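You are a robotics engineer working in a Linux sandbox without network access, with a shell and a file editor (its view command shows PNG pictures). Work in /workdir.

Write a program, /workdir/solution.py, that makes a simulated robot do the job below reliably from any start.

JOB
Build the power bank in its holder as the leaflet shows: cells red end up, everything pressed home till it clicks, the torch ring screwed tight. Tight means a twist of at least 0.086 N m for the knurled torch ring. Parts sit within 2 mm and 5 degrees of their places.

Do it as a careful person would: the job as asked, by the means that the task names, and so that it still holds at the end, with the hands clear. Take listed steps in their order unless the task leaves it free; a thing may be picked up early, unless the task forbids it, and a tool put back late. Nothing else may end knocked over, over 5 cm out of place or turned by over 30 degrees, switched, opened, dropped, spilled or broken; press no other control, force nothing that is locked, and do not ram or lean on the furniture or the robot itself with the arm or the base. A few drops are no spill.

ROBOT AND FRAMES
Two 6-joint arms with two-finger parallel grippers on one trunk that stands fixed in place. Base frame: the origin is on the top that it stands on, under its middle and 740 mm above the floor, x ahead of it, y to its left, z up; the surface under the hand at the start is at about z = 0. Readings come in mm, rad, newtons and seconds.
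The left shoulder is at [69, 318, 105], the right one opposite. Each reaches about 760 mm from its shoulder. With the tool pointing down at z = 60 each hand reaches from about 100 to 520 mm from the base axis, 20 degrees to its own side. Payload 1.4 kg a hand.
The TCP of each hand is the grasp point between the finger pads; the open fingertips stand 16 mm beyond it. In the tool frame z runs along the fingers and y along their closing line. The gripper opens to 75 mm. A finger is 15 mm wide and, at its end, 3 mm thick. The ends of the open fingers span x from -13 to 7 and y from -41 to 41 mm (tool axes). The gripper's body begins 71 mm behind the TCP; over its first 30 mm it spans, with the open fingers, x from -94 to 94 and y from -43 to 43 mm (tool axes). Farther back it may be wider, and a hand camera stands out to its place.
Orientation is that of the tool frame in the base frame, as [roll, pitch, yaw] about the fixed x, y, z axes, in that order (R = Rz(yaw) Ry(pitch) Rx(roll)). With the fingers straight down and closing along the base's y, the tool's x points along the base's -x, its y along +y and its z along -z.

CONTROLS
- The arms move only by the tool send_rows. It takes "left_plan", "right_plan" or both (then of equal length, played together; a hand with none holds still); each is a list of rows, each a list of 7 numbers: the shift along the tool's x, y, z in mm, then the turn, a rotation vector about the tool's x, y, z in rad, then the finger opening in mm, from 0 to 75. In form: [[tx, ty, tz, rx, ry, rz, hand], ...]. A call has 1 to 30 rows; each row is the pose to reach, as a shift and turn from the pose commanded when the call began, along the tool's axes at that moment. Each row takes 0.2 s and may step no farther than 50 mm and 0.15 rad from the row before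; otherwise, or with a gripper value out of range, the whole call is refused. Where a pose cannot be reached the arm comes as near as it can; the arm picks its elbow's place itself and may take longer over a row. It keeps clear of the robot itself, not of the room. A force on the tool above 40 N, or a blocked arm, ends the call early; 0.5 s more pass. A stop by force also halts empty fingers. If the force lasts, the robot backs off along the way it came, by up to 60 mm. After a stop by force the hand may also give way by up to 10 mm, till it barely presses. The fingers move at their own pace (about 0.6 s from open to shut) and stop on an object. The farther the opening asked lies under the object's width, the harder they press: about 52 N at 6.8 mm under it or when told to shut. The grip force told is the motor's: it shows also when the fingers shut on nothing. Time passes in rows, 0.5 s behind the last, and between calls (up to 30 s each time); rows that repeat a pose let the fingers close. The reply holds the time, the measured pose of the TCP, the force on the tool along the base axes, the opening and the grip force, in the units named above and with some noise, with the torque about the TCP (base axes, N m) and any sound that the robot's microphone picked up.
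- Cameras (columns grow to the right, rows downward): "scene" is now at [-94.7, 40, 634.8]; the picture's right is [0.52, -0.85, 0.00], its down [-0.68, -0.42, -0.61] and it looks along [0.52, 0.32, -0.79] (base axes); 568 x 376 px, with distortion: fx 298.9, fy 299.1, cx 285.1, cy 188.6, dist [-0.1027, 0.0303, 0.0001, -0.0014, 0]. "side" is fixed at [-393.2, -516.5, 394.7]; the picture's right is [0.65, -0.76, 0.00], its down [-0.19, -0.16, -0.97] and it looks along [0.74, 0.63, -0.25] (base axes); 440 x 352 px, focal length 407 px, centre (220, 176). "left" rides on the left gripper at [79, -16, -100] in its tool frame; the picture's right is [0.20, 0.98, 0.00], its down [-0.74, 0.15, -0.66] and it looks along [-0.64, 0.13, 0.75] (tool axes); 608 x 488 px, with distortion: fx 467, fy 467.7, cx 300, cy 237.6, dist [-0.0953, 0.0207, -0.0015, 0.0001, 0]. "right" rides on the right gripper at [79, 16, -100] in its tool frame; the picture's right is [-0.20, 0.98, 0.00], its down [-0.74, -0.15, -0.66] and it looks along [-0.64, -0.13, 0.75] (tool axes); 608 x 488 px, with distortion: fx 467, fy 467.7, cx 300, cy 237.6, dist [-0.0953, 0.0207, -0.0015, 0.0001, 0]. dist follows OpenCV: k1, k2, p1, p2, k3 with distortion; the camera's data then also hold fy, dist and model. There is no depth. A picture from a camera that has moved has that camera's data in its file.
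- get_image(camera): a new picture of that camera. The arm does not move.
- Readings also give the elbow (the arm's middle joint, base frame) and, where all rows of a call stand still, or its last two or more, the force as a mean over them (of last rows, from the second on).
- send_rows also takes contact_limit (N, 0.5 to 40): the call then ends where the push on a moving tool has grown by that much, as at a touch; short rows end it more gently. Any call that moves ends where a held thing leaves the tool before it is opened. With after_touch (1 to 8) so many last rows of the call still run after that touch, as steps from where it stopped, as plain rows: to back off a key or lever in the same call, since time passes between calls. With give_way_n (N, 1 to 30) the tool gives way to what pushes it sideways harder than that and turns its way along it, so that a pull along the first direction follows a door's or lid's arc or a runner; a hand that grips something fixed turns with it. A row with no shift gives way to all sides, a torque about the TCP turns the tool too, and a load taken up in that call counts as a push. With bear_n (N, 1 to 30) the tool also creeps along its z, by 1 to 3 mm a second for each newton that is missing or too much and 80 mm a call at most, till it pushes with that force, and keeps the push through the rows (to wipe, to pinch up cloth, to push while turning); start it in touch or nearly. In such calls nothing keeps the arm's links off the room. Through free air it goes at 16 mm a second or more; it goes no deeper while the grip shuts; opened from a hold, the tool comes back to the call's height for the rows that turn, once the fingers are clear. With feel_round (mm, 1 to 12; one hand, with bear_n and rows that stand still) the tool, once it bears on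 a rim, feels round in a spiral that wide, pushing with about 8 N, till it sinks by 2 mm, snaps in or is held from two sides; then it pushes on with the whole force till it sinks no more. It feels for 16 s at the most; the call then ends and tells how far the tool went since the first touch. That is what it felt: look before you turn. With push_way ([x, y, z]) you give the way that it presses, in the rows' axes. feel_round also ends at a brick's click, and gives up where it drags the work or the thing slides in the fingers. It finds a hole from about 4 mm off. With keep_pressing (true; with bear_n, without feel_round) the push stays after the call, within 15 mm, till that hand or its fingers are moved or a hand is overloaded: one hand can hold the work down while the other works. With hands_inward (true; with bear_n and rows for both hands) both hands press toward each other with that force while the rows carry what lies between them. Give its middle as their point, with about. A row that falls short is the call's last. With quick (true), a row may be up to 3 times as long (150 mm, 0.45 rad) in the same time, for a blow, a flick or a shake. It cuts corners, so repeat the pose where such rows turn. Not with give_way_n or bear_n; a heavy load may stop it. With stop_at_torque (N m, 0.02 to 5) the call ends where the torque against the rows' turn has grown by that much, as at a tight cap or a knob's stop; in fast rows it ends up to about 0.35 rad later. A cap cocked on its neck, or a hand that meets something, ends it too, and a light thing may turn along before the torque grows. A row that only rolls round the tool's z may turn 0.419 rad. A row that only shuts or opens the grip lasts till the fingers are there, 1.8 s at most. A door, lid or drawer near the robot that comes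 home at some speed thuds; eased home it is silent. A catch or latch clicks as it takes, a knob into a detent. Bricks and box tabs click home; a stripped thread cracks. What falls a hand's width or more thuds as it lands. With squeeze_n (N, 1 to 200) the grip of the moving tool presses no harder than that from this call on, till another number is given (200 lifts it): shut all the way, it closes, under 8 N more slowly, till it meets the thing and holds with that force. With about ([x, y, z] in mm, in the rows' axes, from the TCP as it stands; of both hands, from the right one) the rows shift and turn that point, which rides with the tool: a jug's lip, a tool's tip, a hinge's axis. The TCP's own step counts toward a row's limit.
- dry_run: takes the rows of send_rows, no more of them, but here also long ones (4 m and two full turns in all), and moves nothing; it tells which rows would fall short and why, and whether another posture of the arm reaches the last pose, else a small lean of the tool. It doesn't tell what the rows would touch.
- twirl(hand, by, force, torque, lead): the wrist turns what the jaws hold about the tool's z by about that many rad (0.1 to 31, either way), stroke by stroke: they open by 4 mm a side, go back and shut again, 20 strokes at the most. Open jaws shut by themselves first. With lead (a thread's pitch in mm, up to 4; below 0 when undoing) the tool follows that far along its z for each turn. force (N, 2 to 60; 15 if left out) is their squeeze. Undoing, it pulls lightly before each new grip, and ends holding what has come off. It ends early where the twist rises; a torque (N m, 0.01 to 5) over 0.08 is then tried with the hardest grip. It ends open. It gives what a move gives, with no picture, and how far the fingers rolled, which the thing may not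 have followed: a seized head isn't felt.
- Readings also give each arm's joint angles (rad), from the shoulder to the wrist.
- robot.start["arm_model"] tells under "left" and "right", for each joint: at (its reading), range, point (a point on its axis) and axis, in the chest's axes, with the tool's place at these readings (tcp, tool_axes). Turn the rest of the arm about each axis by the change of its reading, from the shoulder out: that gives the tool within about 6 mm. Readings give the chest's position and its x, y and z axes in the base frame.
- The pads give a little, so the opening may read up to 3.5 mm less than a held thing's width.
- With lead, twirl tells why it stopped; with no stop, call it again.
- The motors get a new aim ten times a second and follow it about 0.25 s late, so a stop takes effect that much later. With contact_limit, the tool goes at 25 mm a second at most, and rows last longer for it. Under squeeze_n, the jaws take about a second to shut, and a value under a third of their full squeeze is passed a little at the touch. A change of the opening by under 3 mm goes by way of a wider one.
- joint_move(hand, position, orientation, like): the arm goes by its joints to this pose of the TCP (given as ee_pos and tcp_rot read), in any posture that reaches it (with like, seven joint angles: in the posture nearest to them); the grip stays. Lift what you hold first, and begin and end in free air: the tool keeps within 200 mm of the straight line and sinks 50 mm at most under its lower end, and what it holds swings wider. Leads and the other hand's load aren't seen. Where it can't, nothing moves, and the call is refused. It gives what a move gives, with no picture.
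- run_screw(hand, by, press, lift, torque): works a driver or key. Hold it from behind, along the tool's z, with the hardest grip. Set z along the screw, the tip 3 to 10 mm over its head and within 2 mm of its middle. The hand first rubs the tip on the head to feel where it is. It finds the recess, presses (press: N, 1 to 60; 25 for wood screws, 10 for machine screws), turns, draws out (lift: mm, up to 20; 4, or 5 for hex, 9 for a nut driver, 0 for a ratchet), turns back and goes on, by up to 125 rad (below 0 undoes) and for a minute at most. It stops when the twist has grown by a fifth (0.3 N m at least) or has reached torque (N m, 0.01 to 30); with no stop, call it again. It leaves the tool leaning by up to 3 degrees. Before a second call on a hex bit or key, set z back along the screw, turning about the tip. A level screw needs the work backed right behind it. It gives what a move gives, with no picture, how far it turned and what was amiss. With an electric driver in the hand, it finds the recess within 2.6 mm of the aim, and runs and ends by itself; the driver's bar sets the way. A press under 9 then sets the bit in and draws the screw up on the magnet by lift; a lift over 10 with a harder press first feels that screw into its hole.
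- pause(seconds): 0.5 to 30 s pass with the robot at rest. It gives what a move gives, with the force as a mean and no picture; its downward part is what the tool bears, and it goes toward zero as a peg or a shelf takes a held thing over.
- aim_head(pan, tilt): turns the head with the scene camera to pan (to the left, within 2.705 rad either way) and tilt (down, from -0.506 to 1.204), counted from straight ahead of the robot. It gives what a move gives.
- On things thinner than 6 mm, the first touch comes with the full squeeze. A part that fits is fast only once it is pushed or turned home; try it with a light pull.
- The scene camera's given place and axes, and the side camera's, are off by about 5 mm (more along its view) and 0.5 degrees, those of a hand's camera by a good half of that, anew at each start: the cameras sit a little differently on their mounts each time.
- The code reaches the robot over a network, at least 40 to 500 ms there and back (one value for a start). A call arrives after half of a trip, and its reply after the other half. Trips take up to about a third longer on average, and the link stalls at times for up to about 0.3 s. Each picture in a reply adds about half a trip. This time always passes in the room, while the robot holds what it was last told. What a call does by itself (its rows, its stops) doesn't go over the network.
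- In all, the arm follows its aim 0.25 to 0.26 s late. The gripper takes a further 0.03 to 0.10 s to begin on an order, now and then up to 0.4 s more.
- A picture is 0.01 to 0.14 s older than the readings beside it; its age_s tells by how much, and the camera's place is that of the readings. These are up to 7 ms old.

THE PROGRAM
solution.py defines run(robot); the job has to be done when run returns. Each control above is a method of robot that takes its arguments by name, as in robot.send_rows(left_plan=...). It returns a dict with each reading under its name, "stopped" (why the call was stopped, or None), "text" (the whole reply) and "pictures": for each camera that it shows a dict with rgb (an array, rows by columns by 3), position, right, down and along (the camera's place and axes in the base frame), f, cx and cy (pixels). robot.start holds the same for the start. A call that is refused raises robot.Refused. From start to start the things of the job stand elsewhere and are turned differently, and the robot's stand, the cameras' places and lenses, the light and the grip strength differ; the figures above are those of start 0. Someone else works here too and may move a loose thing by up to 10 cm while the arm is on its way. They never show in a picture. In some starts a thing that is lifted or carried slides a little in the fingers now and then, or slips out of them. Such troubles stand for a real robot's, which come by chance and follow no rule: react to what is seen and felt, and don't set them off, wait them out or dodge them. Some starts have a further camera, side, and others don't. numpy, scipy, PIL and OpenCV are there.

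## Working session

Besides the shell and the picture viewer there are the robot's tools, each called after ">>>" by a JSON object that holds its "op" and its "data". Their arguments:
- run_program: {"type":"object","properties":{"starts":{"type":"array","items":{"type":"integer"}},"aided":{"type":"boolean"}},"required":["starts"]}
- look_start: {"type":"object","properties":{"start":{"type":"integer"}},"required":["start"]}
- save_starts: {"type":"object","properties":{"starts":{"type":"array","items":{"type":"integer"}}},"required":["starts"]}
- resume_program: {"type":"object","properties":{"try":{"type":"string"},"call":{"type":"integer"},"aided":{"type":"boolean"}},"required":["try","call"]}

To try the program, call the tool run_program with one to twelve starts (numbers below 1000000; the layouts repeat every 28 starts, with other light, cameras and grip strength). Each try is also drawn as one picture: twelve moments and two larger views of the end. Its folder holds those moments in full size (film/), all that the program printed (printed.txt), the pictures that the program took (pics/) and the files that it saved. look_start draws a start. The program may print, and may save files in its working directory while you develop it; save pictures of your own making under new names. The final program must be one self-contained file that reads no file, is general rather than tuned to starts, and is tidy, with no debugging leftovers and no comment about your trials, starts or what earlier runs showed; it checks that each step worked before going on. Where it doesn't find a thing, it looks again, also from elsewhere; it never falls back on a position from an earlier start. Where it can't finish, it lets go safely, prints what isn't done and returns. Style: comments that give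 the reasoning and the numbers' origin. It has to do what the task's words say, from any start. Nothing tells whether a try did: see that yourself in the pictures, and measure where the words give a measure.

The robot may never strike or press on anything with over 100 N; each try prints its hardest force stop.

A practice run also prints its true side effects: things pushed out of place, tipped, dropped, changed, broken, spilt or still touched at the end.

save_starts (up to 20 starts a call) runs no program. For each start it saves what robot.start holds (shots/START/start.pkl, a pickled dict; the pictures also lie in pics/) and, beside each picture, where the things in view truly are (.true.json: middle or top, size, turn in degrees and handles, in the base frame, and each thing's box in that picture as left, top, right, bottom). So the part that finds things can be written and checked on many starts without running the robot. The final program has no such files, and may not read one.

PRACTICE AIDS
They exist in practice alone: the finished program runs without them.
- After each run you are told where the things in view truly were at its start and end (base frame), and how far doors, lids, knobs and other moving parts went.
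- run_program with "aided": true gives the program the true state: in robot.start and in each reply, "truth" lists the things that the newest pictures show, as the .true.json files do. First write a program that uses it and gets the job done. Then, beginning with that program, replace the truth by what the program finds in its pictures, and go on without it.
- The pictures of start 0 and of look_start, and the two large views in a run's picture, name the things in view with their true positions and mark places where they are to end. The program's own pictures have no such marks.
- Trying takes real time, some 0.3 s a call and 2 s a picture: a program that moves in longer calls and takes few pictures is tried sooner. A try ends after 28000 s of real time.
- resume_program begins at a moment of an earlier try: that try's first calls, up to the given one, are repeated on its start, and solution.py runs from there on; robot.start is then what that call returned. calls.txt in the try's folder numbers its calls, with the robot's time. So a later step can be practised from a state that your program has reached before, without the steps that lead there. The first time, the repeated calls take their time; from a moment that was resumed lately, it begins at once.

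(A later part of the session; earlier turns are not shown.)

```bash
cd /workdir && cat src/45_move.py src/40_arm.py
```

```text
# ----------------------------------------------------------------------------
# Moving one arm.
# ----------------------------------------------------------------------------
TIP = shift(2, 0, 16.6)  # the fingers' lowest point, with which they press
PARKED = np.array([0, -50, 5, -60, 0, 0]) * DEG  # leaning back, out of the scene camera's view and the other arm's way
WRIST = shift(-44, 0, -240)  # the end of the forearm, in the tool's frame
# The gripper's body (as the task gives it), its camera and its wrist, as points in the tool's frame.
BODY = np.array([(x, y, z) for x in range(-94, 12, 21) for y in range(-44, 45, 22) for z in (-71, -101)]
                + [(x, y, z) for x, z in ((45, -100), (70, -95), (94, -86), (105, -105), (75, -135)) for y in range(-42, 43, 21)]
                + [(-44 + 42 * np.cos(a), 42 * np.sin(a), z) for a in np.arange(8) * np.pi / 4 for z in (-140, -190)])


@functools.lru_cache(maxsize=None)
def finger_points(opening):
    outline = np.vstack([FINGER, FINGER[:2] + [(0, 14, 0), (0, 4, 0)], FINGER_ROOT])
    pairs = ((1, 0), (7, 6), (7, 3), (2, 4), (3, 4), (4, 5), (5, 10))
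    points = np.vstack([np.linspace(outline[a], outline[b], 6) for a, b in pairs]) + (0, opening / 2, 0)
    return np.vstack([points, points * (1, -1, 1)])


class Trouble(Exception):
    """A step did not go as planned."""


class Arm:
    # How far a joint's aim has to lie beyond it before friction lets it follow (measured by stepping to and fro).
    STICK = np.array([0.45, 0.7, 0.6, 0.66, 0.62, 0.55]) * DEG
    # How far a motor reads ahead of its link while it pulls, as the hand's camera shows.
    WIND_UP = np.array([0.14, 0, 0, 0.15, 0.11, 0.04]) * DEG
    STIFFNESS = np.array([90, 90, 90, 10, 10, 10])  # N m per rad, measured by pressing on the holder

    def __init__(self, robot, hand):
        self.robot, self.hand = robot, hand
        self.model = ArmModel(hand)
        self.clicked = False  # whether a part was heard to snap home
        self.aim = None  # the joints of the commanded pose
        self.astray = True  # whether the commanded pose is only roughly known, as after a stop
        self.read(robot.start)
        self.opening = OPEN
        self.aloft_opening = None  # a height, and the opening that the fingers are to take when they get there
        self.lags = []  # of each free move: the joints, the way each went last, and how far it stayed behind its aim
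        self.local = np.eye(4)  # what the last pictures of the work add to the model
        self.sure = None  # the inverse covariance of that
        self.thing, self.held, self.girth = None, None, 0  # what the fingers hold, its pose in the tool's frame, and its width there
        self.view = None  # the last picture of that, with it masked

    def read(self, reply, swung=0):
        """Takes the joints from both their own readings and the tool's, which are rounded apart.
        swung is the way in which the first joint has just been turned."""
        self.reply = reply
        q = read_joints(reply, self.hand)
        *frames, tool = joint_frames(self.hand, q)
        J = np.column_stack([twists(inv(tool) @ T)[:, 3 + axis] for T, axis in zip(frames, JOINT_AXIS)])
        JW = J.T @ spread(0.18, 0.18, 0.18, 0.04, 0.04, 0.04)
        q += np.linalg.solve(JW @ J + np.eye(6) / (0.04 * DEG) ** 2, JW @ to_vec(inv(tool) @ read_pose(reply, self.hand)))
        if not self.astray:
            q -= self.WIND_UP * np.r_[swung, np.tanh((self.aim - q)[1:] / (0.5 * DEG))]
            if not swung:  # its motor bears no weight and wanders in the play, while the arm stays put
                q[0] = np.clip(self.q[0], q[0] - 0.25 * DEG, q[0] + 0.25 * DEG)
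        self.q = q
        self.width = reply[self.hand + "_grip_width"]
        self.clicked |= any(word in str(reply.get("heard")) for word in ("snap", "click"))

    @property
    def pose(self):
        return self.local @ self.model.tool(self.q)

    @property
    def load(self):
        """The hand and what it holds, as points in the tool's frame."""
        return np.vstack([finger_points(self.opening), BODY] + ([apply(self.held, self.thing.kind.corners)] if self.thing else []))

    def friction(self, q):
        """For each joint near the posture q: the lead of its aim that makes up for its weight, and the lead that
        overcomes its friction. Fitted to the moves so far, near and recent ones counting most."""
        if not self.lags:
            return np.zeros(6), self.STICK
        at, way, lag = np.array(self.lags[-80:]).transpose(1, 0, 2)
        near = 0.02 + np.exp(-(((at - q) / [1.5, 0.25, 0.25, 0.3, 0.3, 0.6]) ** 2).sum(1) / 2)
        weight = (near * 0.96 ** np.arange(len(near))[::-1])[:, None] * abs(way)
        n, cross = weight.sum(0), (weight * way).sum(0)
        a, b = (weight * (lag - way * self.STICK)).sum(0), (weight * (way * lag - self.STICK)).sum(0)
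        det = (n + 0.3) * (n + 1) - cross ** 2
        return (a * (n + 1) - b * cross) / det, self.STICK + (b * (n + 0.3) - a * cross) / det

    def room(self, T):
        """How far (rad) the nearest joint is from its end at this tool pose; below 0 out of reach."""
        q = self.model.joints(inv(self.local) @ T)
        return -1.0 if q is None else min((q - JOINT_LOW).min(), (JOINT_HIGH - q).min())

    def joints(self, T):
        if self.room(T) < 0.015:
            raise Trouble("a pose is out of reach")
        return self.model.joints(inv(self.local) @ T)

    def learn_aim(self, rise=0.0):
        """Rows count from the commanded pose, which is not told; a joint_move to where the tool is sets it."""
        T = shift(z=rise) @ tool_at(self.hand, self.q + self.friction(self.q)[0])
        self.read(self.robot.joint_move(hand=self.hand, position=T[:3, 3].tolist(),
                                        orientation=Rotation.from_matrix(T[:3, :3]).as_euler("xyz").tolist(),
                                        like=list(self.reply[self.hand + "_joint angles"])))
        self.aim, self.astray = joints_for(self.hand, T), False

    def rows(self, aims):
        origin, rows, last = inv(tool_at(self.hand, self.aim)), [], np.zeros(3)
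        for q in aims:
            v = to_vec(origin @ tool_at(self.hand, q))
            beyond = v[3:] * (1 - 2 * np.pi / max(np.linalg.norm(v[3:]), 1e-9))  # the same turn, counted past a half turn
            last = v[3:] if np.linalg.norm(last) < 2 else min(v[3:], beyond, key=lambda w: np.linalg.norm(w - last))
            rows.append([*v[:3].tolist(), *last.tolist(), float(self.opening)])
        return {self.hand + "_plan": rows}

    def send(self, aims, swung=0, **options):
        """Plays joint aims, one a row."""
        for first in range(0, len(aims), 30):
            plan = self.rows(aims[first:first + 30])
            for q, row in zip(aims[first:], *plan.values()):
                if self.aloft_opening and (self.model.tool(q) @ TIP)[2, 3] > self.aloft_opening[0]:
                    self.opening, self.aloft_opening = self.aloft_opening[1], None
                row[6] = float(self.opening)
            reply = self.robot.send_rows(**plan, **options)
            self.aim = aims[first:first + 30][-1]
            self.read(reply, swung)
            stopped = reply["stopped"] or next((key for key in reply if "out of reach" in key), None)
            if stopped:
                self.aim, self.astray = self.q, True
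                raise Trouble("the arm was stopped: " + str(stopped))

    def allows(self, path, then=()):
        """Whether the robot, which keeps clear of itself, would follow this path and then take these postures."""
        picked = np.unique(np.linspace(0, len(path) - 1, 22).round().astype(int))
        try:
            return not any("fall short" in key for key in self.robot.dry_run(**self.rows([path[i] for i in picked] + list(then))))
        except self.robot.Refused:
            return False

    def steps(self, a, path, pace=1.0):
        """Splits a path of joint angles into rows; at pace 1 they keep under the limits of 50 mm and 0.15 rad
        by what the friction's lead may add. Nor do the shoulder and the elbow turn faster than that."""
        rows = []
        for b in path:
            poses = [tool_at(self.hand, a + (b - a) * t) for t in np.linspace(0, 1, 7)]
            moves = np.array([to_vec(inv(T) @ U) for T, U in zip(poses, poses[1:])])
            longest = max(np.linalg.norm(moves[:, :3], axis=1).max() / 44, np.linalg.norm(moves[:, 3:], axis=1).max() / 0.135)
            count = int(max(6 * longest, abs(b - a)[1:3].max() / 0.135) / pace) + 1
            rows += [a + (b - a) * i / count for i in range(1, count + 1)]
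            a = b
        return rows

    def follow(self, path, pace=1.0, free=True, bear=0.0):
        """Moves through a list of joint readings, each joint's aim leading it by what its friction takes.
        free says that the tool touches nothing, so that the friction can be learnt from the move;
        bear is a force with which the fingertips press down meanwhile. Gives how far each joint fell short."""
        rows = np.array(self.steps(self.q, path, pace))
        moves = np.diff(np.vstack([self.q, rows]), axis=0)
        ways = np.sign(moves) * (abs(moves) > 1e-4)
        for before, way in zip(ways, ways[1:]):  # a joint that has arrived keeps half its lead, so its play stays taken up
            way += 0.5 * np.sign(before) * (way == 0)
        rest, stick = self.friction(rows[-1])
        slack = rows + rest + ([bear * self.per_newton(q, TIP) for q in rows] if bear else 0)
        aims = list(slack + ways * stick)
        if abs(moves[-1]).max() > 0.03:  # ease out, lest the arm overshoot
            aims.insert(-1, aims[-1] - 0.25 * moves[-1])
        if len(aims) == 1:  # the robot ignores steps under a millimetre, so take a run-up within the friction
            aims.insert(0, slack[0] - moves[0] - 0.3 * ways[0] * stick)
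        last = aims[-1]
        aims += [last] * 2 + [slack[-1] + 0.45 * np.sign(ways[-1]) * stick]  # wait for the arm, then slacken so that it cannot creep
        self.send(self.steps(self.aim, aims, 1.09), np.sign(ways[-1, 0]))
        if free:
            self.lags.append((self.q, np.trunc(ways[-1]), last - np.clip(self.q, rows[-1] - 0.6 * DEG, rows[-1] + 0.6 * DEG)))
        LOG[-1][3]['follow'] = (rows[-1], self.q, moves[-1], last - rows[-1], self.hand, free)  #D
        return rows[-1] - self.q

    def straight(self, *poses, **options):
        """Moves along straight lines through these true poses."""
        path, T = [], self.pose
        for U in poses:
            v = to_vec(inv(T) @ U)
            count = int(np.linalg.norm(v[:3]) / 20) + 1
            path += [self.joints(T @ from_vec(v * i / count)) for i in range(1, count + 1)]
            T = U
        self.follow(path, **options)

    def outward(self, T):
        """The level way from the arm's base to the tool, and the distance."""
        way = (T[:3, 3] - ARM_BASE[self.hand]) * (1, 1, 0)
        return way / np.linalg.norm(way), np.linalg.norm(way)

    def leaning(self, T):
        """The joints for a pose on the way. Where the arm cannot hold it, the fingers lean outward till it can,
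        while the wrist keeps its distance from the arm's base."""
        way = self.outward(T @ WRIST)[0]
        lean = from_vec([0, 0, 0, *np.cross(way, (0, 0, 2 * DEG))])
        for _ in range(40):
            q = self.model.joints(T)
            if q is not None and np.minimum(q - JOINT_LOW, JOINT_HIGH - q)[1:4].min() > 0.05:
                return np.clip(q, JOINT_LOW + 0.03, JOINT_HIGH - 0.03)
            T = shift(*T[:3, 3]) @ lean @ shift(*-T[:3, 3]) @ T
            T = shift(*way * np.clip(170 - self.outward(T @ WRIST)[1], 0, 12)) @ T
        raise Trouble("a pose on the way is out of reach")

    def aloft(self, q, height, load):
        """The joints q, raised if need be till the hand and its load (points in the tool's frame) clear this height."""
        for _ in range(3):
            T = self.model.tool(q)
            rise = height - apply(T, load)[:, 2].min()
            if rise > 1:
                q = self.leaning(shift(z=rise) @ T)
        return q

    def way_up(self, q, height, load, swing):
        """Straight up from q. Before a swing the hand also comes within 400 mm of its base,
        where it passes what stands at the back of the table."""
        low = apply(self.model.tool(q), load)[:, 2].min()
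        path = [q]
        for z in np.linspace(low, height, int(max(height - low, 0) / 22) + 2)[1:] if low < height - 1 else ():
            path.append(self.aloft(path[-1], z, load))
        path += path[-1:] * 2 * (len(path) > 1)  # the arm trails its aim, and would cut the corner
        T = self.model.tool(path[-1])
        way, reach = self.outward(T)
        if swing and low < height + 100 and reach > 400:
            path += [self.aloft(self.leaning(shift(*way * (400 - reach) * t) @ T), height + 20, load) for t in (0.5, 1)]
        return path

    def route(self, goal, height, start=None):
        """A path to the joints goal: up, across above this height, and down."""
        start, load = self.q if start is None else start, self.load
        swing = apart(self.model.tool(goal), self.model.tool(start)) > 80
        up, down = self.way_up(start, height, load, swing), self.way_up(goal, height, load, swing)
        across = [self.aloft(q, height, load) for q in self.steps(up[-1], [down[-1]], 0.9)]
        return up[1:] + across + down[-2::-1]

    def clear_route(self, goal, height, then=()):
        """A path to the joints goal that the robot allows, as well as the postures after it; else None.
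        Where the robot itself is in the way, the wrist turns straight ahead of the arm."""
        path = self.route(goal, height)
        if self.allows(path, then):
            return path
        ends = [self.aloft(q, height + 70 * (self.thing is not None), TIP[None, :3, 3]) for q in (self.q, goal)]
        if max(abs(q[0]) for q in ends) > 0.7:
            ends = [np.r_[np.clip(q[0], -0.7, 0.7), q[1:]] for q in ends]
            path = self.route(ends[0], height) + self.route(ends[1], height, ends[0]) + self.route(goal, height, ends[1])
            if self.allows(path, then):
                return path
        return None

    def can_reach(self, postures, opening, height):
        before, self.opening = self.opening, opening
        path = self.clear_route(postures[0], height, postures[1:])
        self.opening = before
        return path is not None

    def travel(self, goal, height, opening=None):
        """Goes to the joints goal, and sets the fingers to an opening once they are up. Tells whether there was a way."""
        path = self.clear_route(goal, height)
        if path:
            self.local, self.sure = np.eye(4), None
            self.aloft_opening = None if opening is None else (height - 12, opening)
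            self.follow(path)
        return bool(path)

    def above(self, T, height):
        """The joints from which the shoulder alone lowers the tool by that height to the pose T."""
        return self.joints(T) - np.eye(6)[1] * height / (self.outward(T)[1] - 20)

    def need(self, point, goal):
        """What the shoulder and the wrist's joints must do to bring a frame that rides on the tool to goal (place and yaw),
        and how far off it lands (x, y, yaw) by the shoulder alone."""
        level = inv(goal) @ shift(*goal[:3, 3])
        q, free, kept = self.q.copy(), [1, 3, 4, 5], [0, 1, 2, 5]
        for _ in range(3):
            at = self.model.tool(q) @ point @ level
            J = self.model.slopes(q, at)[kept, 6:12]
            q[free] += np.linalg.solve(J[:, free], to_vec(inv(self.local @ at) @ goal @ level)[kept])
        return q - self.q, (J[:, 3:] @ (q - self.q)[3:])[[0, 1, 3]]

    def nudge(self, need, **options):
        """Moves some joints a little, while friction holds the others still."""
        self.follow([self.q + need], 0.12, **options)

    def line_up(self, point, goal, within, yaw_within):
        """Trims the wrist till the shoulder alone would bring the point to its goal."""
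        for tries in range(5):
            need, off = self.need(point, goal)
            if np.hypot(*off[:2]) < within + 0.06 * tries and abs(off[2]) < yaw_within:
                break
            self.nudge(np.where(abs(need) > [9, 9, 9, within / 450, within / 320, 0.7 * yaw_within], need, 0))
        log(" lined", tries, off * [1, 1, 57.3])  #D

    def lower(self, point, goal, within=0.4, tries=1, **options):
        """Lowers the point to its goal's height by the shoulder alone, which keeps it on a known arc."""
        for _ in range(tries):
            self.nudge(self.need(point, goal)[0] * np.eye(6)[1], **options)
            if abs((self.pose @ point)[2, 3] - goal[2, 3]) < within:
                break

    def per_newton(self, q, point):
        """How far each joint's aim has to lie beyond it for a point of the tool to press straight down with 1 N."""
        return -self.model.slopes(q, shift(*(self.model.tool(q) @ point)[:3, 3]))[2, 6:12] / 1000 / self.STIFFNESS

    def push(self, force, point, travel):
        """Presses straight down with a point of the tool, which is expected to sink by travel, and eases off to 2 N.
        Each joint's aim is set beyond it by just what gives its share of the force, so that the soft wrist
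        neither folds nor shoves sideways."""
        end = self.joints(shift(z=-max(travel, 0)) @ self.pose)
        rest, stick = self.friction(end)
        lead = rest + stick * np.clip((end - self.q) / (0.5 * DEG), -1, 1)
        per_newton = self.per_newton(end, point)
        aims = [self.q + lead + t * (end - self.q + force * per_newton) for t in np.arange(1, 6) / 5]
        aims += [aims[-1]] * 3 + [end + rest + f * per_newton for f in (force / 2, 2)]
        self.send(self.steps(self.aim, aims))

    def grip(self, opening, **options):
        self.opening = opening
        self.send([self.aim], **options)

    def let_go(self, wider):
        self.thing = None
        self.grip(self.girth + wider)

    def look(self):
        """A picture of the hand's camera, placed by the model, with the fingers masked."""
        picture = Picture(self.robot.get_image(camera=self.hand)["pictures"][self.hand])
        picture.pose = self.pose @ self.model.mount
        picture.clear[round(0.83 * picture.height):] = False  # the gripper's rails
        for side in ((1, 1, 1), (1, -1, 1)):
            corners = (np.vstack([FINGER, FINGER_ROOT]) + (0, self.width / 2, 0)) * side
            for piece in ([0, 1, 2, 3, 4], [0, 4, 5, 6, 7, 8]):
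                blot(picture, apply(inv(self.model.mount), corners[piece]), 4)
        return picture


# ----------------------------------------------------------------------------
# The hand's camera, and how far the arm's readings are off.
# ----------------------------------------------------------------------------
# A finger's corners in the tool's frame, y counted from its pad, as measured in the hand's own pictures:
# from the root along the inner far edge to the tip, and back along the outer near edge.
FINGER = np.array([[-47.36, 2.01, -31.2], [-7.8, -0.45, 13.29], [4.5, 0.25, 16.6], [6.01, 2.61, 16.11],
                   [5.96, 7.53, -11.52], [6.13, 20.48, -42.95]])
FINGER_ROOT = np.array([[6, 23, -60], [-75, 2, -62], [-75, 23, -62]])
OPEN = 75.0


def nominal_mount(hand):
    s = 1 if hand == "left" else -1
    along, right = np.array([-0.6428, 0.1335 * s, 0.7543]), np.array([0.2033 * s, 0.979, 0])
    X = shift(78.6, -16.3 * s, -100)
    X[:3, :3] = Rotation.from_matrix(np.c_[right, np.cross(along, right), along]).as_matrix()
    return X


def finger_edges(opening):
    edges = []
    for side in ((1, 1, 1), (1, -1, 1)):
        corners = (FINGER + (0, opening / 2, 0)) * side
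        outs = np.array([(0, -1, 0), (0, -1, 0), (1, 0, 1), (0, 1, 0), (0, 1, 0)]) * side
        for a, b, out, count in zip(corners, corners[1:], outs, (24, 8, 2, 12, 16)):
            edges.append(line(0.9 * a + 0.1 * b, 0.1 * a + 0.9 * b, out, -2 * BRIGHT, count))
    return np.vstack(edges)


def blot(picture, points, grow):
    """Marks what a convex body (its corners, in the camera's frame) hides in the picture."""
    mask = np.zeros(picture.clear.shape, np.uint8)
    hull = cv2.convexHull(np.rint(np.clip(picture.project(points), -3000, 3000)).astype(np.int32))
    cv2.fillConvexPoly(mask, hull, 1)
    cv2.polylines(mask, [hull], True, 1, 2 * grow)
    picture.clear &= mask == 0


def twists(T):
    """How small shifts and turns along the axes of the frame T move the frame that T is given in."""
    R, p = T[:3, :3], T[:3, 3]
    J = np.zeros((6, 6))
    J[:3, :3] = J[3:, 3:] = R
    J[:3, 3:] = np.array([[0, -p[2], p[1]], [p[2], 0, -p[0]], [-p[1], p[0], 0]]) @ R
    return J


class ArmModel:
    """Where the tool and its camera truly are at given joint readings."""

    # What each error is expected to be, in sixes: the base's pose, the joints' zeros, their scales,
    # the tool's pose on the wrist and the camera's pose on its mount.
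    SIGMA = np.r_[1.5, 1.5, 1.5, 0.7 * DEG, 0.7 * DEG, 0.2 * DEG, [1.5 * DEG] * 6, 0.004, 0.015, 0.01, 0.01, 0.01, 0.002,
                  1.5, 1.5, 1.0, 0.3 * DEG, 0.3 * DEG, 1.5 * DEG, 1.6, 1.6, 3.0, [0.3 * DEG] * 3]
    PLAY = np.array([0.1, 0.07, 0.07, 0.1, 0.1, 0.07]) * DEG  # the gears' play, which the motors do not read

    def __init__(self, hand):
        self.hand, self.nominal = hand, nominal_mount(hand)
        self.set(np.zeros(len(self.SIGMA)))

    def set(self, errors):
        self.errors = errors
        foot = shift(*ARM_BASE[self.hand])
        self.base = foot @ from_vec(errors[:6]) @ inv(foot)
        self.zero, self.scale = errors[6:12], 1 + errors[12:18]
        self.wrist = from_vec(errors[18:24])
        self.mount = self.nominal @ from_vec(errors[24:])

    def tool(self, q):
        return self.base @ tool_at(self.hand, q * self.scale + self.zero) @ self.wrist

    def joints(self, T):
        q = joints_for(self.hand, inv(self.base) @ T @ inv(self.wrist))
        return None if q is None else (q - self.zero) / self.scale

    def slopes(self, q, frame):
        """How the camera moves with each error, as shifts and turns in a given frame."""
        F = [inv(frame) @ self.base @ T for T in joint_frames(self.hand, q * self.scale + self.zero)]
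        joints = np.column_stack([twists(T)[:, 3 + axis] for T, axis in zip(F, JOINT_AXIS)])
        return np.hstack([twists(inv(frame) @ shift(*ARM_BASE[self.hand])), joints, joints * q,
                          twists(F[6] @ self.wrist), twists(F[6] @ self.wrist @ self.mount)])

    def scatter(self, slopes):
        """The covariance of what the model cannot know of one pose."""
        J = slopes[:, 6:12] * self.PLAY
        return J @ J.T + np.linalg.inv(spread(0.15, 0.15, 0.15, 0.04, 0.04, 0.03))


class Calibration:
    """Finds the holder's pose and both arms' errors together, from all pictures of the holder and the fingers."""

    HOLDER_SIGMA = np.array([5.0, 5.0, 2 * DEG])  # how well the scene camera gives its x, y and yaw

    def __init__(self, models, holder):
        self.models, self.holder, self.first = models, holder, holder
        self.holder_views, self.finger_views = [], []
        self.sigma = np.r_[self.HOLDER_SIGMA, ArmModel.SIGMA, ArmModel.SIGMA]
        self.covariance = np.diag(self.sigma ** 2)

    def columns(self, model):
        count = len(model.SIGMA)
        return np.r_[:3, 3 + count * self.models.index(model) + np.arange(count)]

    def expect(self, model, q):
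        """The holder's pose in the camera's frame, how the unknowns move it, and its scatter."""
        slopes = model.slopes(q, self.holder)
        return inv(model.tool(q) @ model.mount) @ self.holder, np.c_[np.eye(6)[:, [0, 1, 5]], -slopes], model.scatter(slopes)

    def prior(self, model, q):
        pose, J, scatter = self.expect(model, q)
        k = self.columns(model)
        return pose, np.linalg.inv(scatter + J @ self.covariance[np.ix_(k, k)] @ J.T)

    def solve(self, rounds=2):
        for _ in range(rounds):
            moved = to_vec(inv(self.first) @ self.holder)[[0, 1, 5]]
            A = np.diag(self.sigma ** -2.0)
            b = -A @ np.concatenate([moved] + [model.errors for model in self.models])
            terms = [(self.columns(model), fit, *self.expect(model, q)) for model, q, fit in self.holder_views]
            terms += [(self.columns(model)[-6:], fit, inv(model.mount), -twists(model.mount),
                       np.linalg.inv(spread(0.1, 0.1, 0.1, 0.3, 0.3, 0.3))) for model, fit in self.finger_views]
            for k, fit, pose, J, scatter in terms:
                miss = to_vec(inv(pose) @ fit.pose)
                soften = np.linalg.inv(np.eye(6) + fit.info @ scatter)
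                info = soften @ fit.info
                trust = 1 / (1 + miss @ info @ miss / 40) if len(self.holder_views) > 6 else 1
                A[np.ix_(k, k)] += trust * J.T @ info @ J
                b[k] += trust * J.T @ (info @ miss + soften @ fit.pull)
            self.covariance = np.linalg.inv(A)
            step = self.covariance @ b
            self.holder = self.holder @ flat(step[0], step[1], 0, step[2])
            for model in self.models:
                model.set(model.errors + step[self.columns(model)[3:]])
```

```bash
cd /workdir && cat src/30_parts.py dev/base.py dev/full.py dev/top.py ed.py sq.sh
```

```text
# ----------------------------------------------------------------------------
# The things. Each one's frame lies in the middle of its underside, with x along its length.
# Sizes were measured in the hand cameras' pictures, with the cells' pitch of 21 mm as the scale.
# ----------------------------------------------------------------------------
ANY, BRIGHT = np.zeros(3), np.ones(3) / 3
BLUE, RED, GREEN = np.array([-1.0, 0, 1]), np.array([1.0, -1, 0]), np.array([-0.7, 1, -0.3])
GRID = [(21.0 * i, 10.5 * j) for j in (-1, 1) for i in range(-2, 3)]
HOLDER_TOP = 12.0
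TOPPLED = shift(z=9) @ turn(1, 90 * DEG) @ shift(z=-32.5)  # a cell that lies with its red end along x


def rectangle(x, y, z, length, width, colour, count):
    return [line((*a + (x, y), z), (*b + (x, y), z), (*out, 0), colour, max(2, round(count * np.linalg.norm(b - a) / length)))
            for a, b, out, _ in sides(length, width, 0.8)]


def can_sides(eye, radius, low, high, colour, count):
    """The two lines along which the eye grazes an upright cylinder."""
    if np.hypot(*eye[:2]) < 1.5 * radius:
        return []
    toward, aside = np.arctan2(eye[1], eye[0]), np.arccos(radius / np.hypot(*eye[:2]))
    outs = [np.array([np.cos(a), np.sin(a), 0]) for a in (toward - aside, toward + aside)]
    return [line(radius * out + (0, 0, low), radius * out + (0, 0, high), out, colour, count) for out in outs]


def holder_edges(eye):
    """The white plate, its four screws and the black foot with its rim."""
    top = HOLDER_TOP
    edges = box_outline(eye, 149.85, 80.08, None, top, 6, 2 * BRIGHT + BLUE)
    edges += box_outline(eye, 116.6, 53.8, top, None, 4, -BRIGHT)
    for a, b, out, count in sides(111.2, 48.2, 3):
        if (a - eye[:2]) @ out > 0.62 * (eye[2] - top):
            edges.append(line((*a, top + 6.24), (*b, top + 6.24), (*out, 0), -BRIGHT, count))
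    for a, b, out, count in sides(116.6, 53.8, 4):
        if 0 < (a - eye[:2]) @ out < 0.3 * (eye[2] - top):
            edges.append(line((*a, top), (*b, top), (*out, 0), -BRIGHT, count))
    return np.vstack(edges + [circle(x, y, top + 2.58, 1.8, -2 * BRIGHT, 10) for x in (-66.93, 66.93) for y in (-29.97, 29.97)])


def blue_edges(eye):
    return np.vstack(box_outline(eye, 106.1, 43.15, 0, 2, 2, 1.5 * BLUE) + [circle(x, y, 2, 6, -1.5 * BLUE, 12) for x, y in GRID])


def grey_edges(eye):
    """The outline and the far half of each hole's rim, behind which the shaded wall shows."""
    holes = [circle(x, y, 10, 9.3, -4 * BRIGHT, 12, np.arctan2(y - eye[1], x - eye[0]), 3.0) for x, y in GRID]
    return np.vstack(box_outline(eye, 106.8, 44, 0, 10, 2, ANY) + holes)


def orange_edges(eye):
    return np.vstack(box_outline(eye, 106.8, 43.8, 0, 10, 3, -1.5 * BLUE) + [circle(x, y, 10, 4, BLUE, 12) for x, y in GRID])


def red_edges(eye):
    strips = [edge for y in (-10.5, 10.5) for edge in rectangle(0, y, 2, 92.35, 6.3, -1.5 * RED, 16)]
    return np.vstack(box_outline(eye, 99.6, 37.55, 0, 2, 2, 1.5 * RED) + strips)


def board_edges(eye):
    """The green plate, its lamp and its two chips, less what its two sockets hide."""
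    edges = box_outline(eye, 97.7, 35.7, 4.4, 6, 2, 2 * GREEN) + [circle(0, 0, 6.5, 3.1, BRIGHT, 12)]
    for at in np.array([(18, 9, 0), (-18, -9, 0)]):
        edges += [edge[1::len(edge) // 4] + np.r_[at, np.zeros(9)] for edge in box_outline(eye - at, 9, 9, 6, 7.5, 1, -2 * GREEN)]
    edges = np.vstack(edges)
    for x in (-40, 40):
        edges = edges[~hidden(eye, edges[:, :3], (x - 4.5, -8, 6), (x + 4.5, 8, 15))]
    return edges


def sleeve_edges(eye):
    """The outline, with the two upright corners that the eye grazes."""
    edges = box_outline(eye, 115.7, 52.7, 0, 80, 4, 1.5 * BLUE)
    for way in np.array([(-1, -1), (-1, 1), (1, -1), (1, 1)]):
        if (eye[:2] * way > (57.85, 26.35)).sum() == 1:
            corner = np.r_[way * (55.85, 24.35), np.zeros(10)]
            grazed = sorted(can_sides(eye - corner[:3], 2, 3, 77, 1.5 * BLUE, 16), key=lambda edge: edge[0, 6:8] @ way)
            edges += [edge + corner for edge in grazed[1:]]
    return np.vstack(edges)


def held_sleeve_edges(eye):
    """In the hand little of the outline shows, but the lower rim does, through the sleeve."""
    rim = np.vstack(rectangle(0, 0, 0, 112, 49, -1.5 * BLUE, 30))
    mouth = rim[:, :2] + (eye[:2] - rim[:, :2]) * 80 / eye[2]
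    return np.vstack([sleeve_edges(eye), rim[(abs(mouth) < (55, 23.5)).all(1)]])


def cover_edges(eye):
    """The outline, the windows for the sockets and the neck's bore."""
    windows = [edge for x in (-40.1, 40.1) for edge in rectangle(x, 0, 10.6, 8.5, 15.9, ANY, 3)]
    return np.vstack(box_outline(eye, 116, 52.75, 6.6, 10.6, 5, ANY) + windows + [circle(0, 0, 18, 10.06, -3 * BRIGHT, 32)])


def reflector_edges(eye):
    """Both sides of the rim; the rest mirrors the room. From afar the rim is bright, and the lens blurs it to some 3 pixels.
    Near by it may mirror the dark hand."""
    half, colour = max(0.7, np.linalg.norm(eye) / 330), 4 * BRIGHT * (np.linalg.norm(eye) > 190)
    return np.vstack([circle(0, 0, 10, 9.32 + half, colour, 32), circle(0, 0, 10, 9.32 - half, -colour, 32)])


def ring_edges(eye):
    toward = np.arctan2(eye[1], eye[0])
    return np.vstack([circle(0, 0, 12, 15.7, 1.5 * RED, 24, toward + np.pi, 3.0), circle(0, 0, 0, 15.7, 1.5 * RED, 20, toward, 2.4),
                      circle(0, 0, 12, 8.8, -1.5 * RED, 20, toward, 3.4)] + can_sides(eye, 15.7, 1, 11, 1.5 * RED, 4))


def cell_top_edges(eye):
    """The white disc in its thin green rim, whose colour is lost from afar."""
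    return circle(0, 0, 64, 7.42, -2.5 * GREEN + BRIGHT * (np.linalg.norm(eye) > 280), 32)


def cell_edges(eye):
    """The top and the red band. The glossy sides mirror the room, so they only serve to tell a cell from afar."""
    toward, edges = np.arctan2(eye[1], eye[0]), [cell_top_edges(eye)]
    if np.hypot(*eye[:2]) > 9 + 0.25 * (eye[2] - 64):
        edges.append(circle(0, 0, 54.57, 8.83, RED, 12, toward, 1.9))
        edges += can_sides(eye, 8.7, 20, 40, 4 * GREEN, 10) if np.linalg.norm(eye) > 280 else [circle(0, 0, 62.22, 8.83, -RED, 12, toward, 2)]
    return np.vstack(edges)


def held_cell_edges(eye):
    """In the air the cell's foot shows too, and tells how it hangs."""
    return np.vstack([cell_edges(eye), circle(0, 0, 0, 9, 4 * GREEN, 24, np.arctan2(eye[1], eye[0]), 2.6)])


def lying_cell_edges(eye):
    """The green and the red stretch of both sides, the band's two borders and the far end."""
    def flank(eye):
        toward = np.arctan2(eye[1], eye[0])
        return np.vstack(can_sides(eye, 8.8, 2, 52, 3 * GREEN, 16) + can_sides(eye, 8.8, 56, 61, 2 * RED, 4)
                         + [circle(0, 0, z, 8.83, ANY, 8, toward, 2.2) for z in (0, 54.57, 62.22)])
    return moved(TOPPLED, flank, eye)


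def rack_edges(eye):
    holes = [circle(x, 0, 18, 9.74, -2 * BRIGHT, 8, np.arctan2(eye[1], eye[0] - x), 3.0) for x in range(-80, 81, 40)]
    return np.vstack(box_outline(eye, 199.8, 30.4, None, 18, 4, 2 * BRIGHT + BLUE) + box_outline(eye, 199.8, 30.4, 0, None, 4, ANY) + holes)


class Kind:
    """A kind of thing: its edges, its size, how high over its underside the fingertips take it,
    the heights at which it may rest, how many of it the job has, and its edges when it is held."""

    def __init__(self, name, edges, size, tip=None, rests=(0,), count=1, held_edges=None):
        self.name, self.edges, self.held_edges, self.size = name, edges, held_edges or edges, np.array(size, float)
        self.tip, self.rests, self.count = tip, rests, count
        self.round = size[0] == size[1]
        self.period = 15 if self.round else 360 if edges is lying_cell_edges else 180  # a turn (degrees) that leaves it the same
        self.offsets = around(1.4, int(edges is reflector_edges))  # where fits begin: the two sides of a thin rim look alike
        if self.round:
            self.corners = np.vstack([circle(0, 0, z, size[0] / 2, ANY, 12)[:, :3] for z in (0, size[2])])
        else:
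            self.corners = np.array([(x, y, z) for x in np.linspace(-0.5, 0.5, 7) for y in (-0.5, 0, 0.5) for z in (0, 1)]) * size
        every = np.unique(np.vstack([edges(np.array([x, y, 300.0])) for x in (-150, 150) for y in (-150, 150)]).round(3), axis=0)
        self.template = every[every[:, 5] == 0][::max(1, len(every) // 90)]  # the level edges, as seen from all sides


BLUE_PLATE = Kind("blue contact plate", blue_edges, (107, 44, 2), -2, (12, 0))  # on a block of the tray, or on the table
GREY_SPACER = Kind("grey cell spacer", grey_edges, (107, 44, 10), 5.7)
CELL = Kind("cell", cell_edges, (18, 18, 65), 58.5, (4, 0), 10, held_cell_edges)  # in a rack, or on the table
LYING_CELL = Kind("lying cell", lying_cell_edges, (65, 18, 18), 3, count=0)
ORANGE_SPACER = Kind("orange cell spacer", orange_edges, (107, 44, 10), 2.5)
RED_PLATE = Kind("red contact plate", red_edges, (100, 38, 2), -2, (12, 0))
BOARD = Kind("board", board_edges, (98, 36, 7), 1.5, (3,))  # on anything
SLEEVE = Kind("sleeve", sleeve_edges, (116, 53, 80), 35, held_edges=held_sleeve_edges)
COVER = Kind("cover", cover_edges, (116, 53, 11), 6)
REFLECTOR = Kind("reflector", reflector_edges, (20, 20, 10), 4.5)
RING = Kind("torch ring", ring_edges, (32, 32, 12), 3.5)
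RACK = Kind("rack", rack_edges, (200, 31, 18), count=2)
KINDS = (BLUE_PLATE, ORANGE_SPACER, RED_PLATE, BOARD, SLEEVE, GREY_SPACER, COVER, RACK, CELL, LYING_CELL, RING, REFLECTOR)


import pickle,os,time,traceback
cv2.setNumThreads(1)
np.set_printoptions(precision=2,suppress=True,linewidth=250)
LOG=[];VIEWS=[]
def log(*a):
    with open('log.txt','a') as f: print(*a,file=f)
def vec(T): return to_vec(T)*[1,1,1,1/DEG,1/DEG,1/DEG]
class Rec:
    def __init__(s,robot,n0=0): s.r=robot;s.start=robot.start;s.Refused=robot.Refused;s.n=n0
    def __getstate__(s): return {'n':s.n}
    def __setstate__(s,d): s.__dict__.update(d)
    def __getattr__(s,n):
        if n.startswith('__'): raise AttributeError(n)
        def f(**k):
            r=getattr(s.r,n)(**k);s.n+=1
            LOG.append((s.n,n,{a:b for a,b in k.items() if 'plan' not in a},{a:b for a,b in r.items() if a not in('pictures','text')}))
            ex={a:b for a,b in r.items() if not a.startswith(('left_','right_','chest','head','stops so')) and a not in('pictures','text','truth','clock','taken') and 'joints allow' not in a and b}
            if ex: log('   #',s.n,n,str(ex)[:330])
            return r
        return f
def keep(arm,p,tag,**k):
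    if not hasattr(p,'jpg'): p.jpg=cv2.imencode('.jpg',p.rgb[:,:,::-1],[cv2.IMWRITE_JPEG_QUALITY,96,cv2.IMWRITE_JPEG_SAMPLING_FACTOR,cv2.IMWRITE_JPEG_SAMPLING_FACTOR_444])[1]
    VIEWS.append(dict(tag=tag,n=arm.robot.n,jpg=p.jpg,focal=p.focal,centre=p.centre,dist=p.dist,pose=p.pose,clear=cv2.imencode('.png',p.clear.astype(np.uint8))[1],q=arm.q,width=arm.width,hand=arm.hand,mount=arm.model.mount,**k))
def truly(T,kind):
    for l in LOG[::-1]:
        if l[1]=='get_image': return [(t['centre'],t['yaw'],t['tilt']) for t in l[3].get('truth',[]) if {'cover':'top','cell':'lithium'}.get(kind.name,kind.name) in t['name'] and np.linalg.norm(np.array(t['centre'][:2])-T[:2,3])<(14 if kind is CELL else 60)]
def run(robot):
    import sys,types
    m=types.ModuleType('sol');m.__dict__.update(globals());sys.modules['sol']=m
    for v in list(globals().values()):
        if isinstance(v,(type,types.FunctionType)) and v.__module__==__name__: v.__module__='sol'
    t=time.time()
    try: main(Rec(robot))
    except Exception: log(traceback.format_exc());print(traceback.format_exc()[-300:])
    finally: log('end',len(LOG),'calls',round(time.time()-t),'s, cpu',round(time.process_time()));pickle.dump((LOG,VIEWS),open('log.pkl','wb'))
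def main(robot):
    Job(robot).work()
def main(robot):
    global STEPS
    STEPS=STEPS[-4:];Job(robot).work()
def sub(f,a,b):
    import glob
    f=glob.glob('/workdir/src/'+f+'*')[0] if f.isdigit() else f
    s=open(f).read();assert s.count(a)==1,(f,a,s.count(a));open(f,'w').write(s.replace(a,b))
def cut(f,a,z,b):
    """replace from a up to (not including) z; z None = end of file"""
    import glob
    f=glob.glob('/workdir/src/'+f+'*')[0] if f.isdigit() else f
    s=open(f).read();assert s.count(a)==1,(f,a,s.count(a));i=s.index(a);j=len(s) if z is None else s.index(z,i+1);open(f,'w').write(s[:i]+b+s[j:])
#!/bin/bash
# sq.sh RUN from-regex to-regex [exclude-regex] [width]
sed -n "/$2/,/$3/p" runs/$1/log.txt | grep -vE "${4:-^$}" | sed -E 's/ +/ /g; s/([0-9]\.[0-9])[0-9]+/\1/g; s/\[ /[/g' | cut -c1-${5:-130}
```

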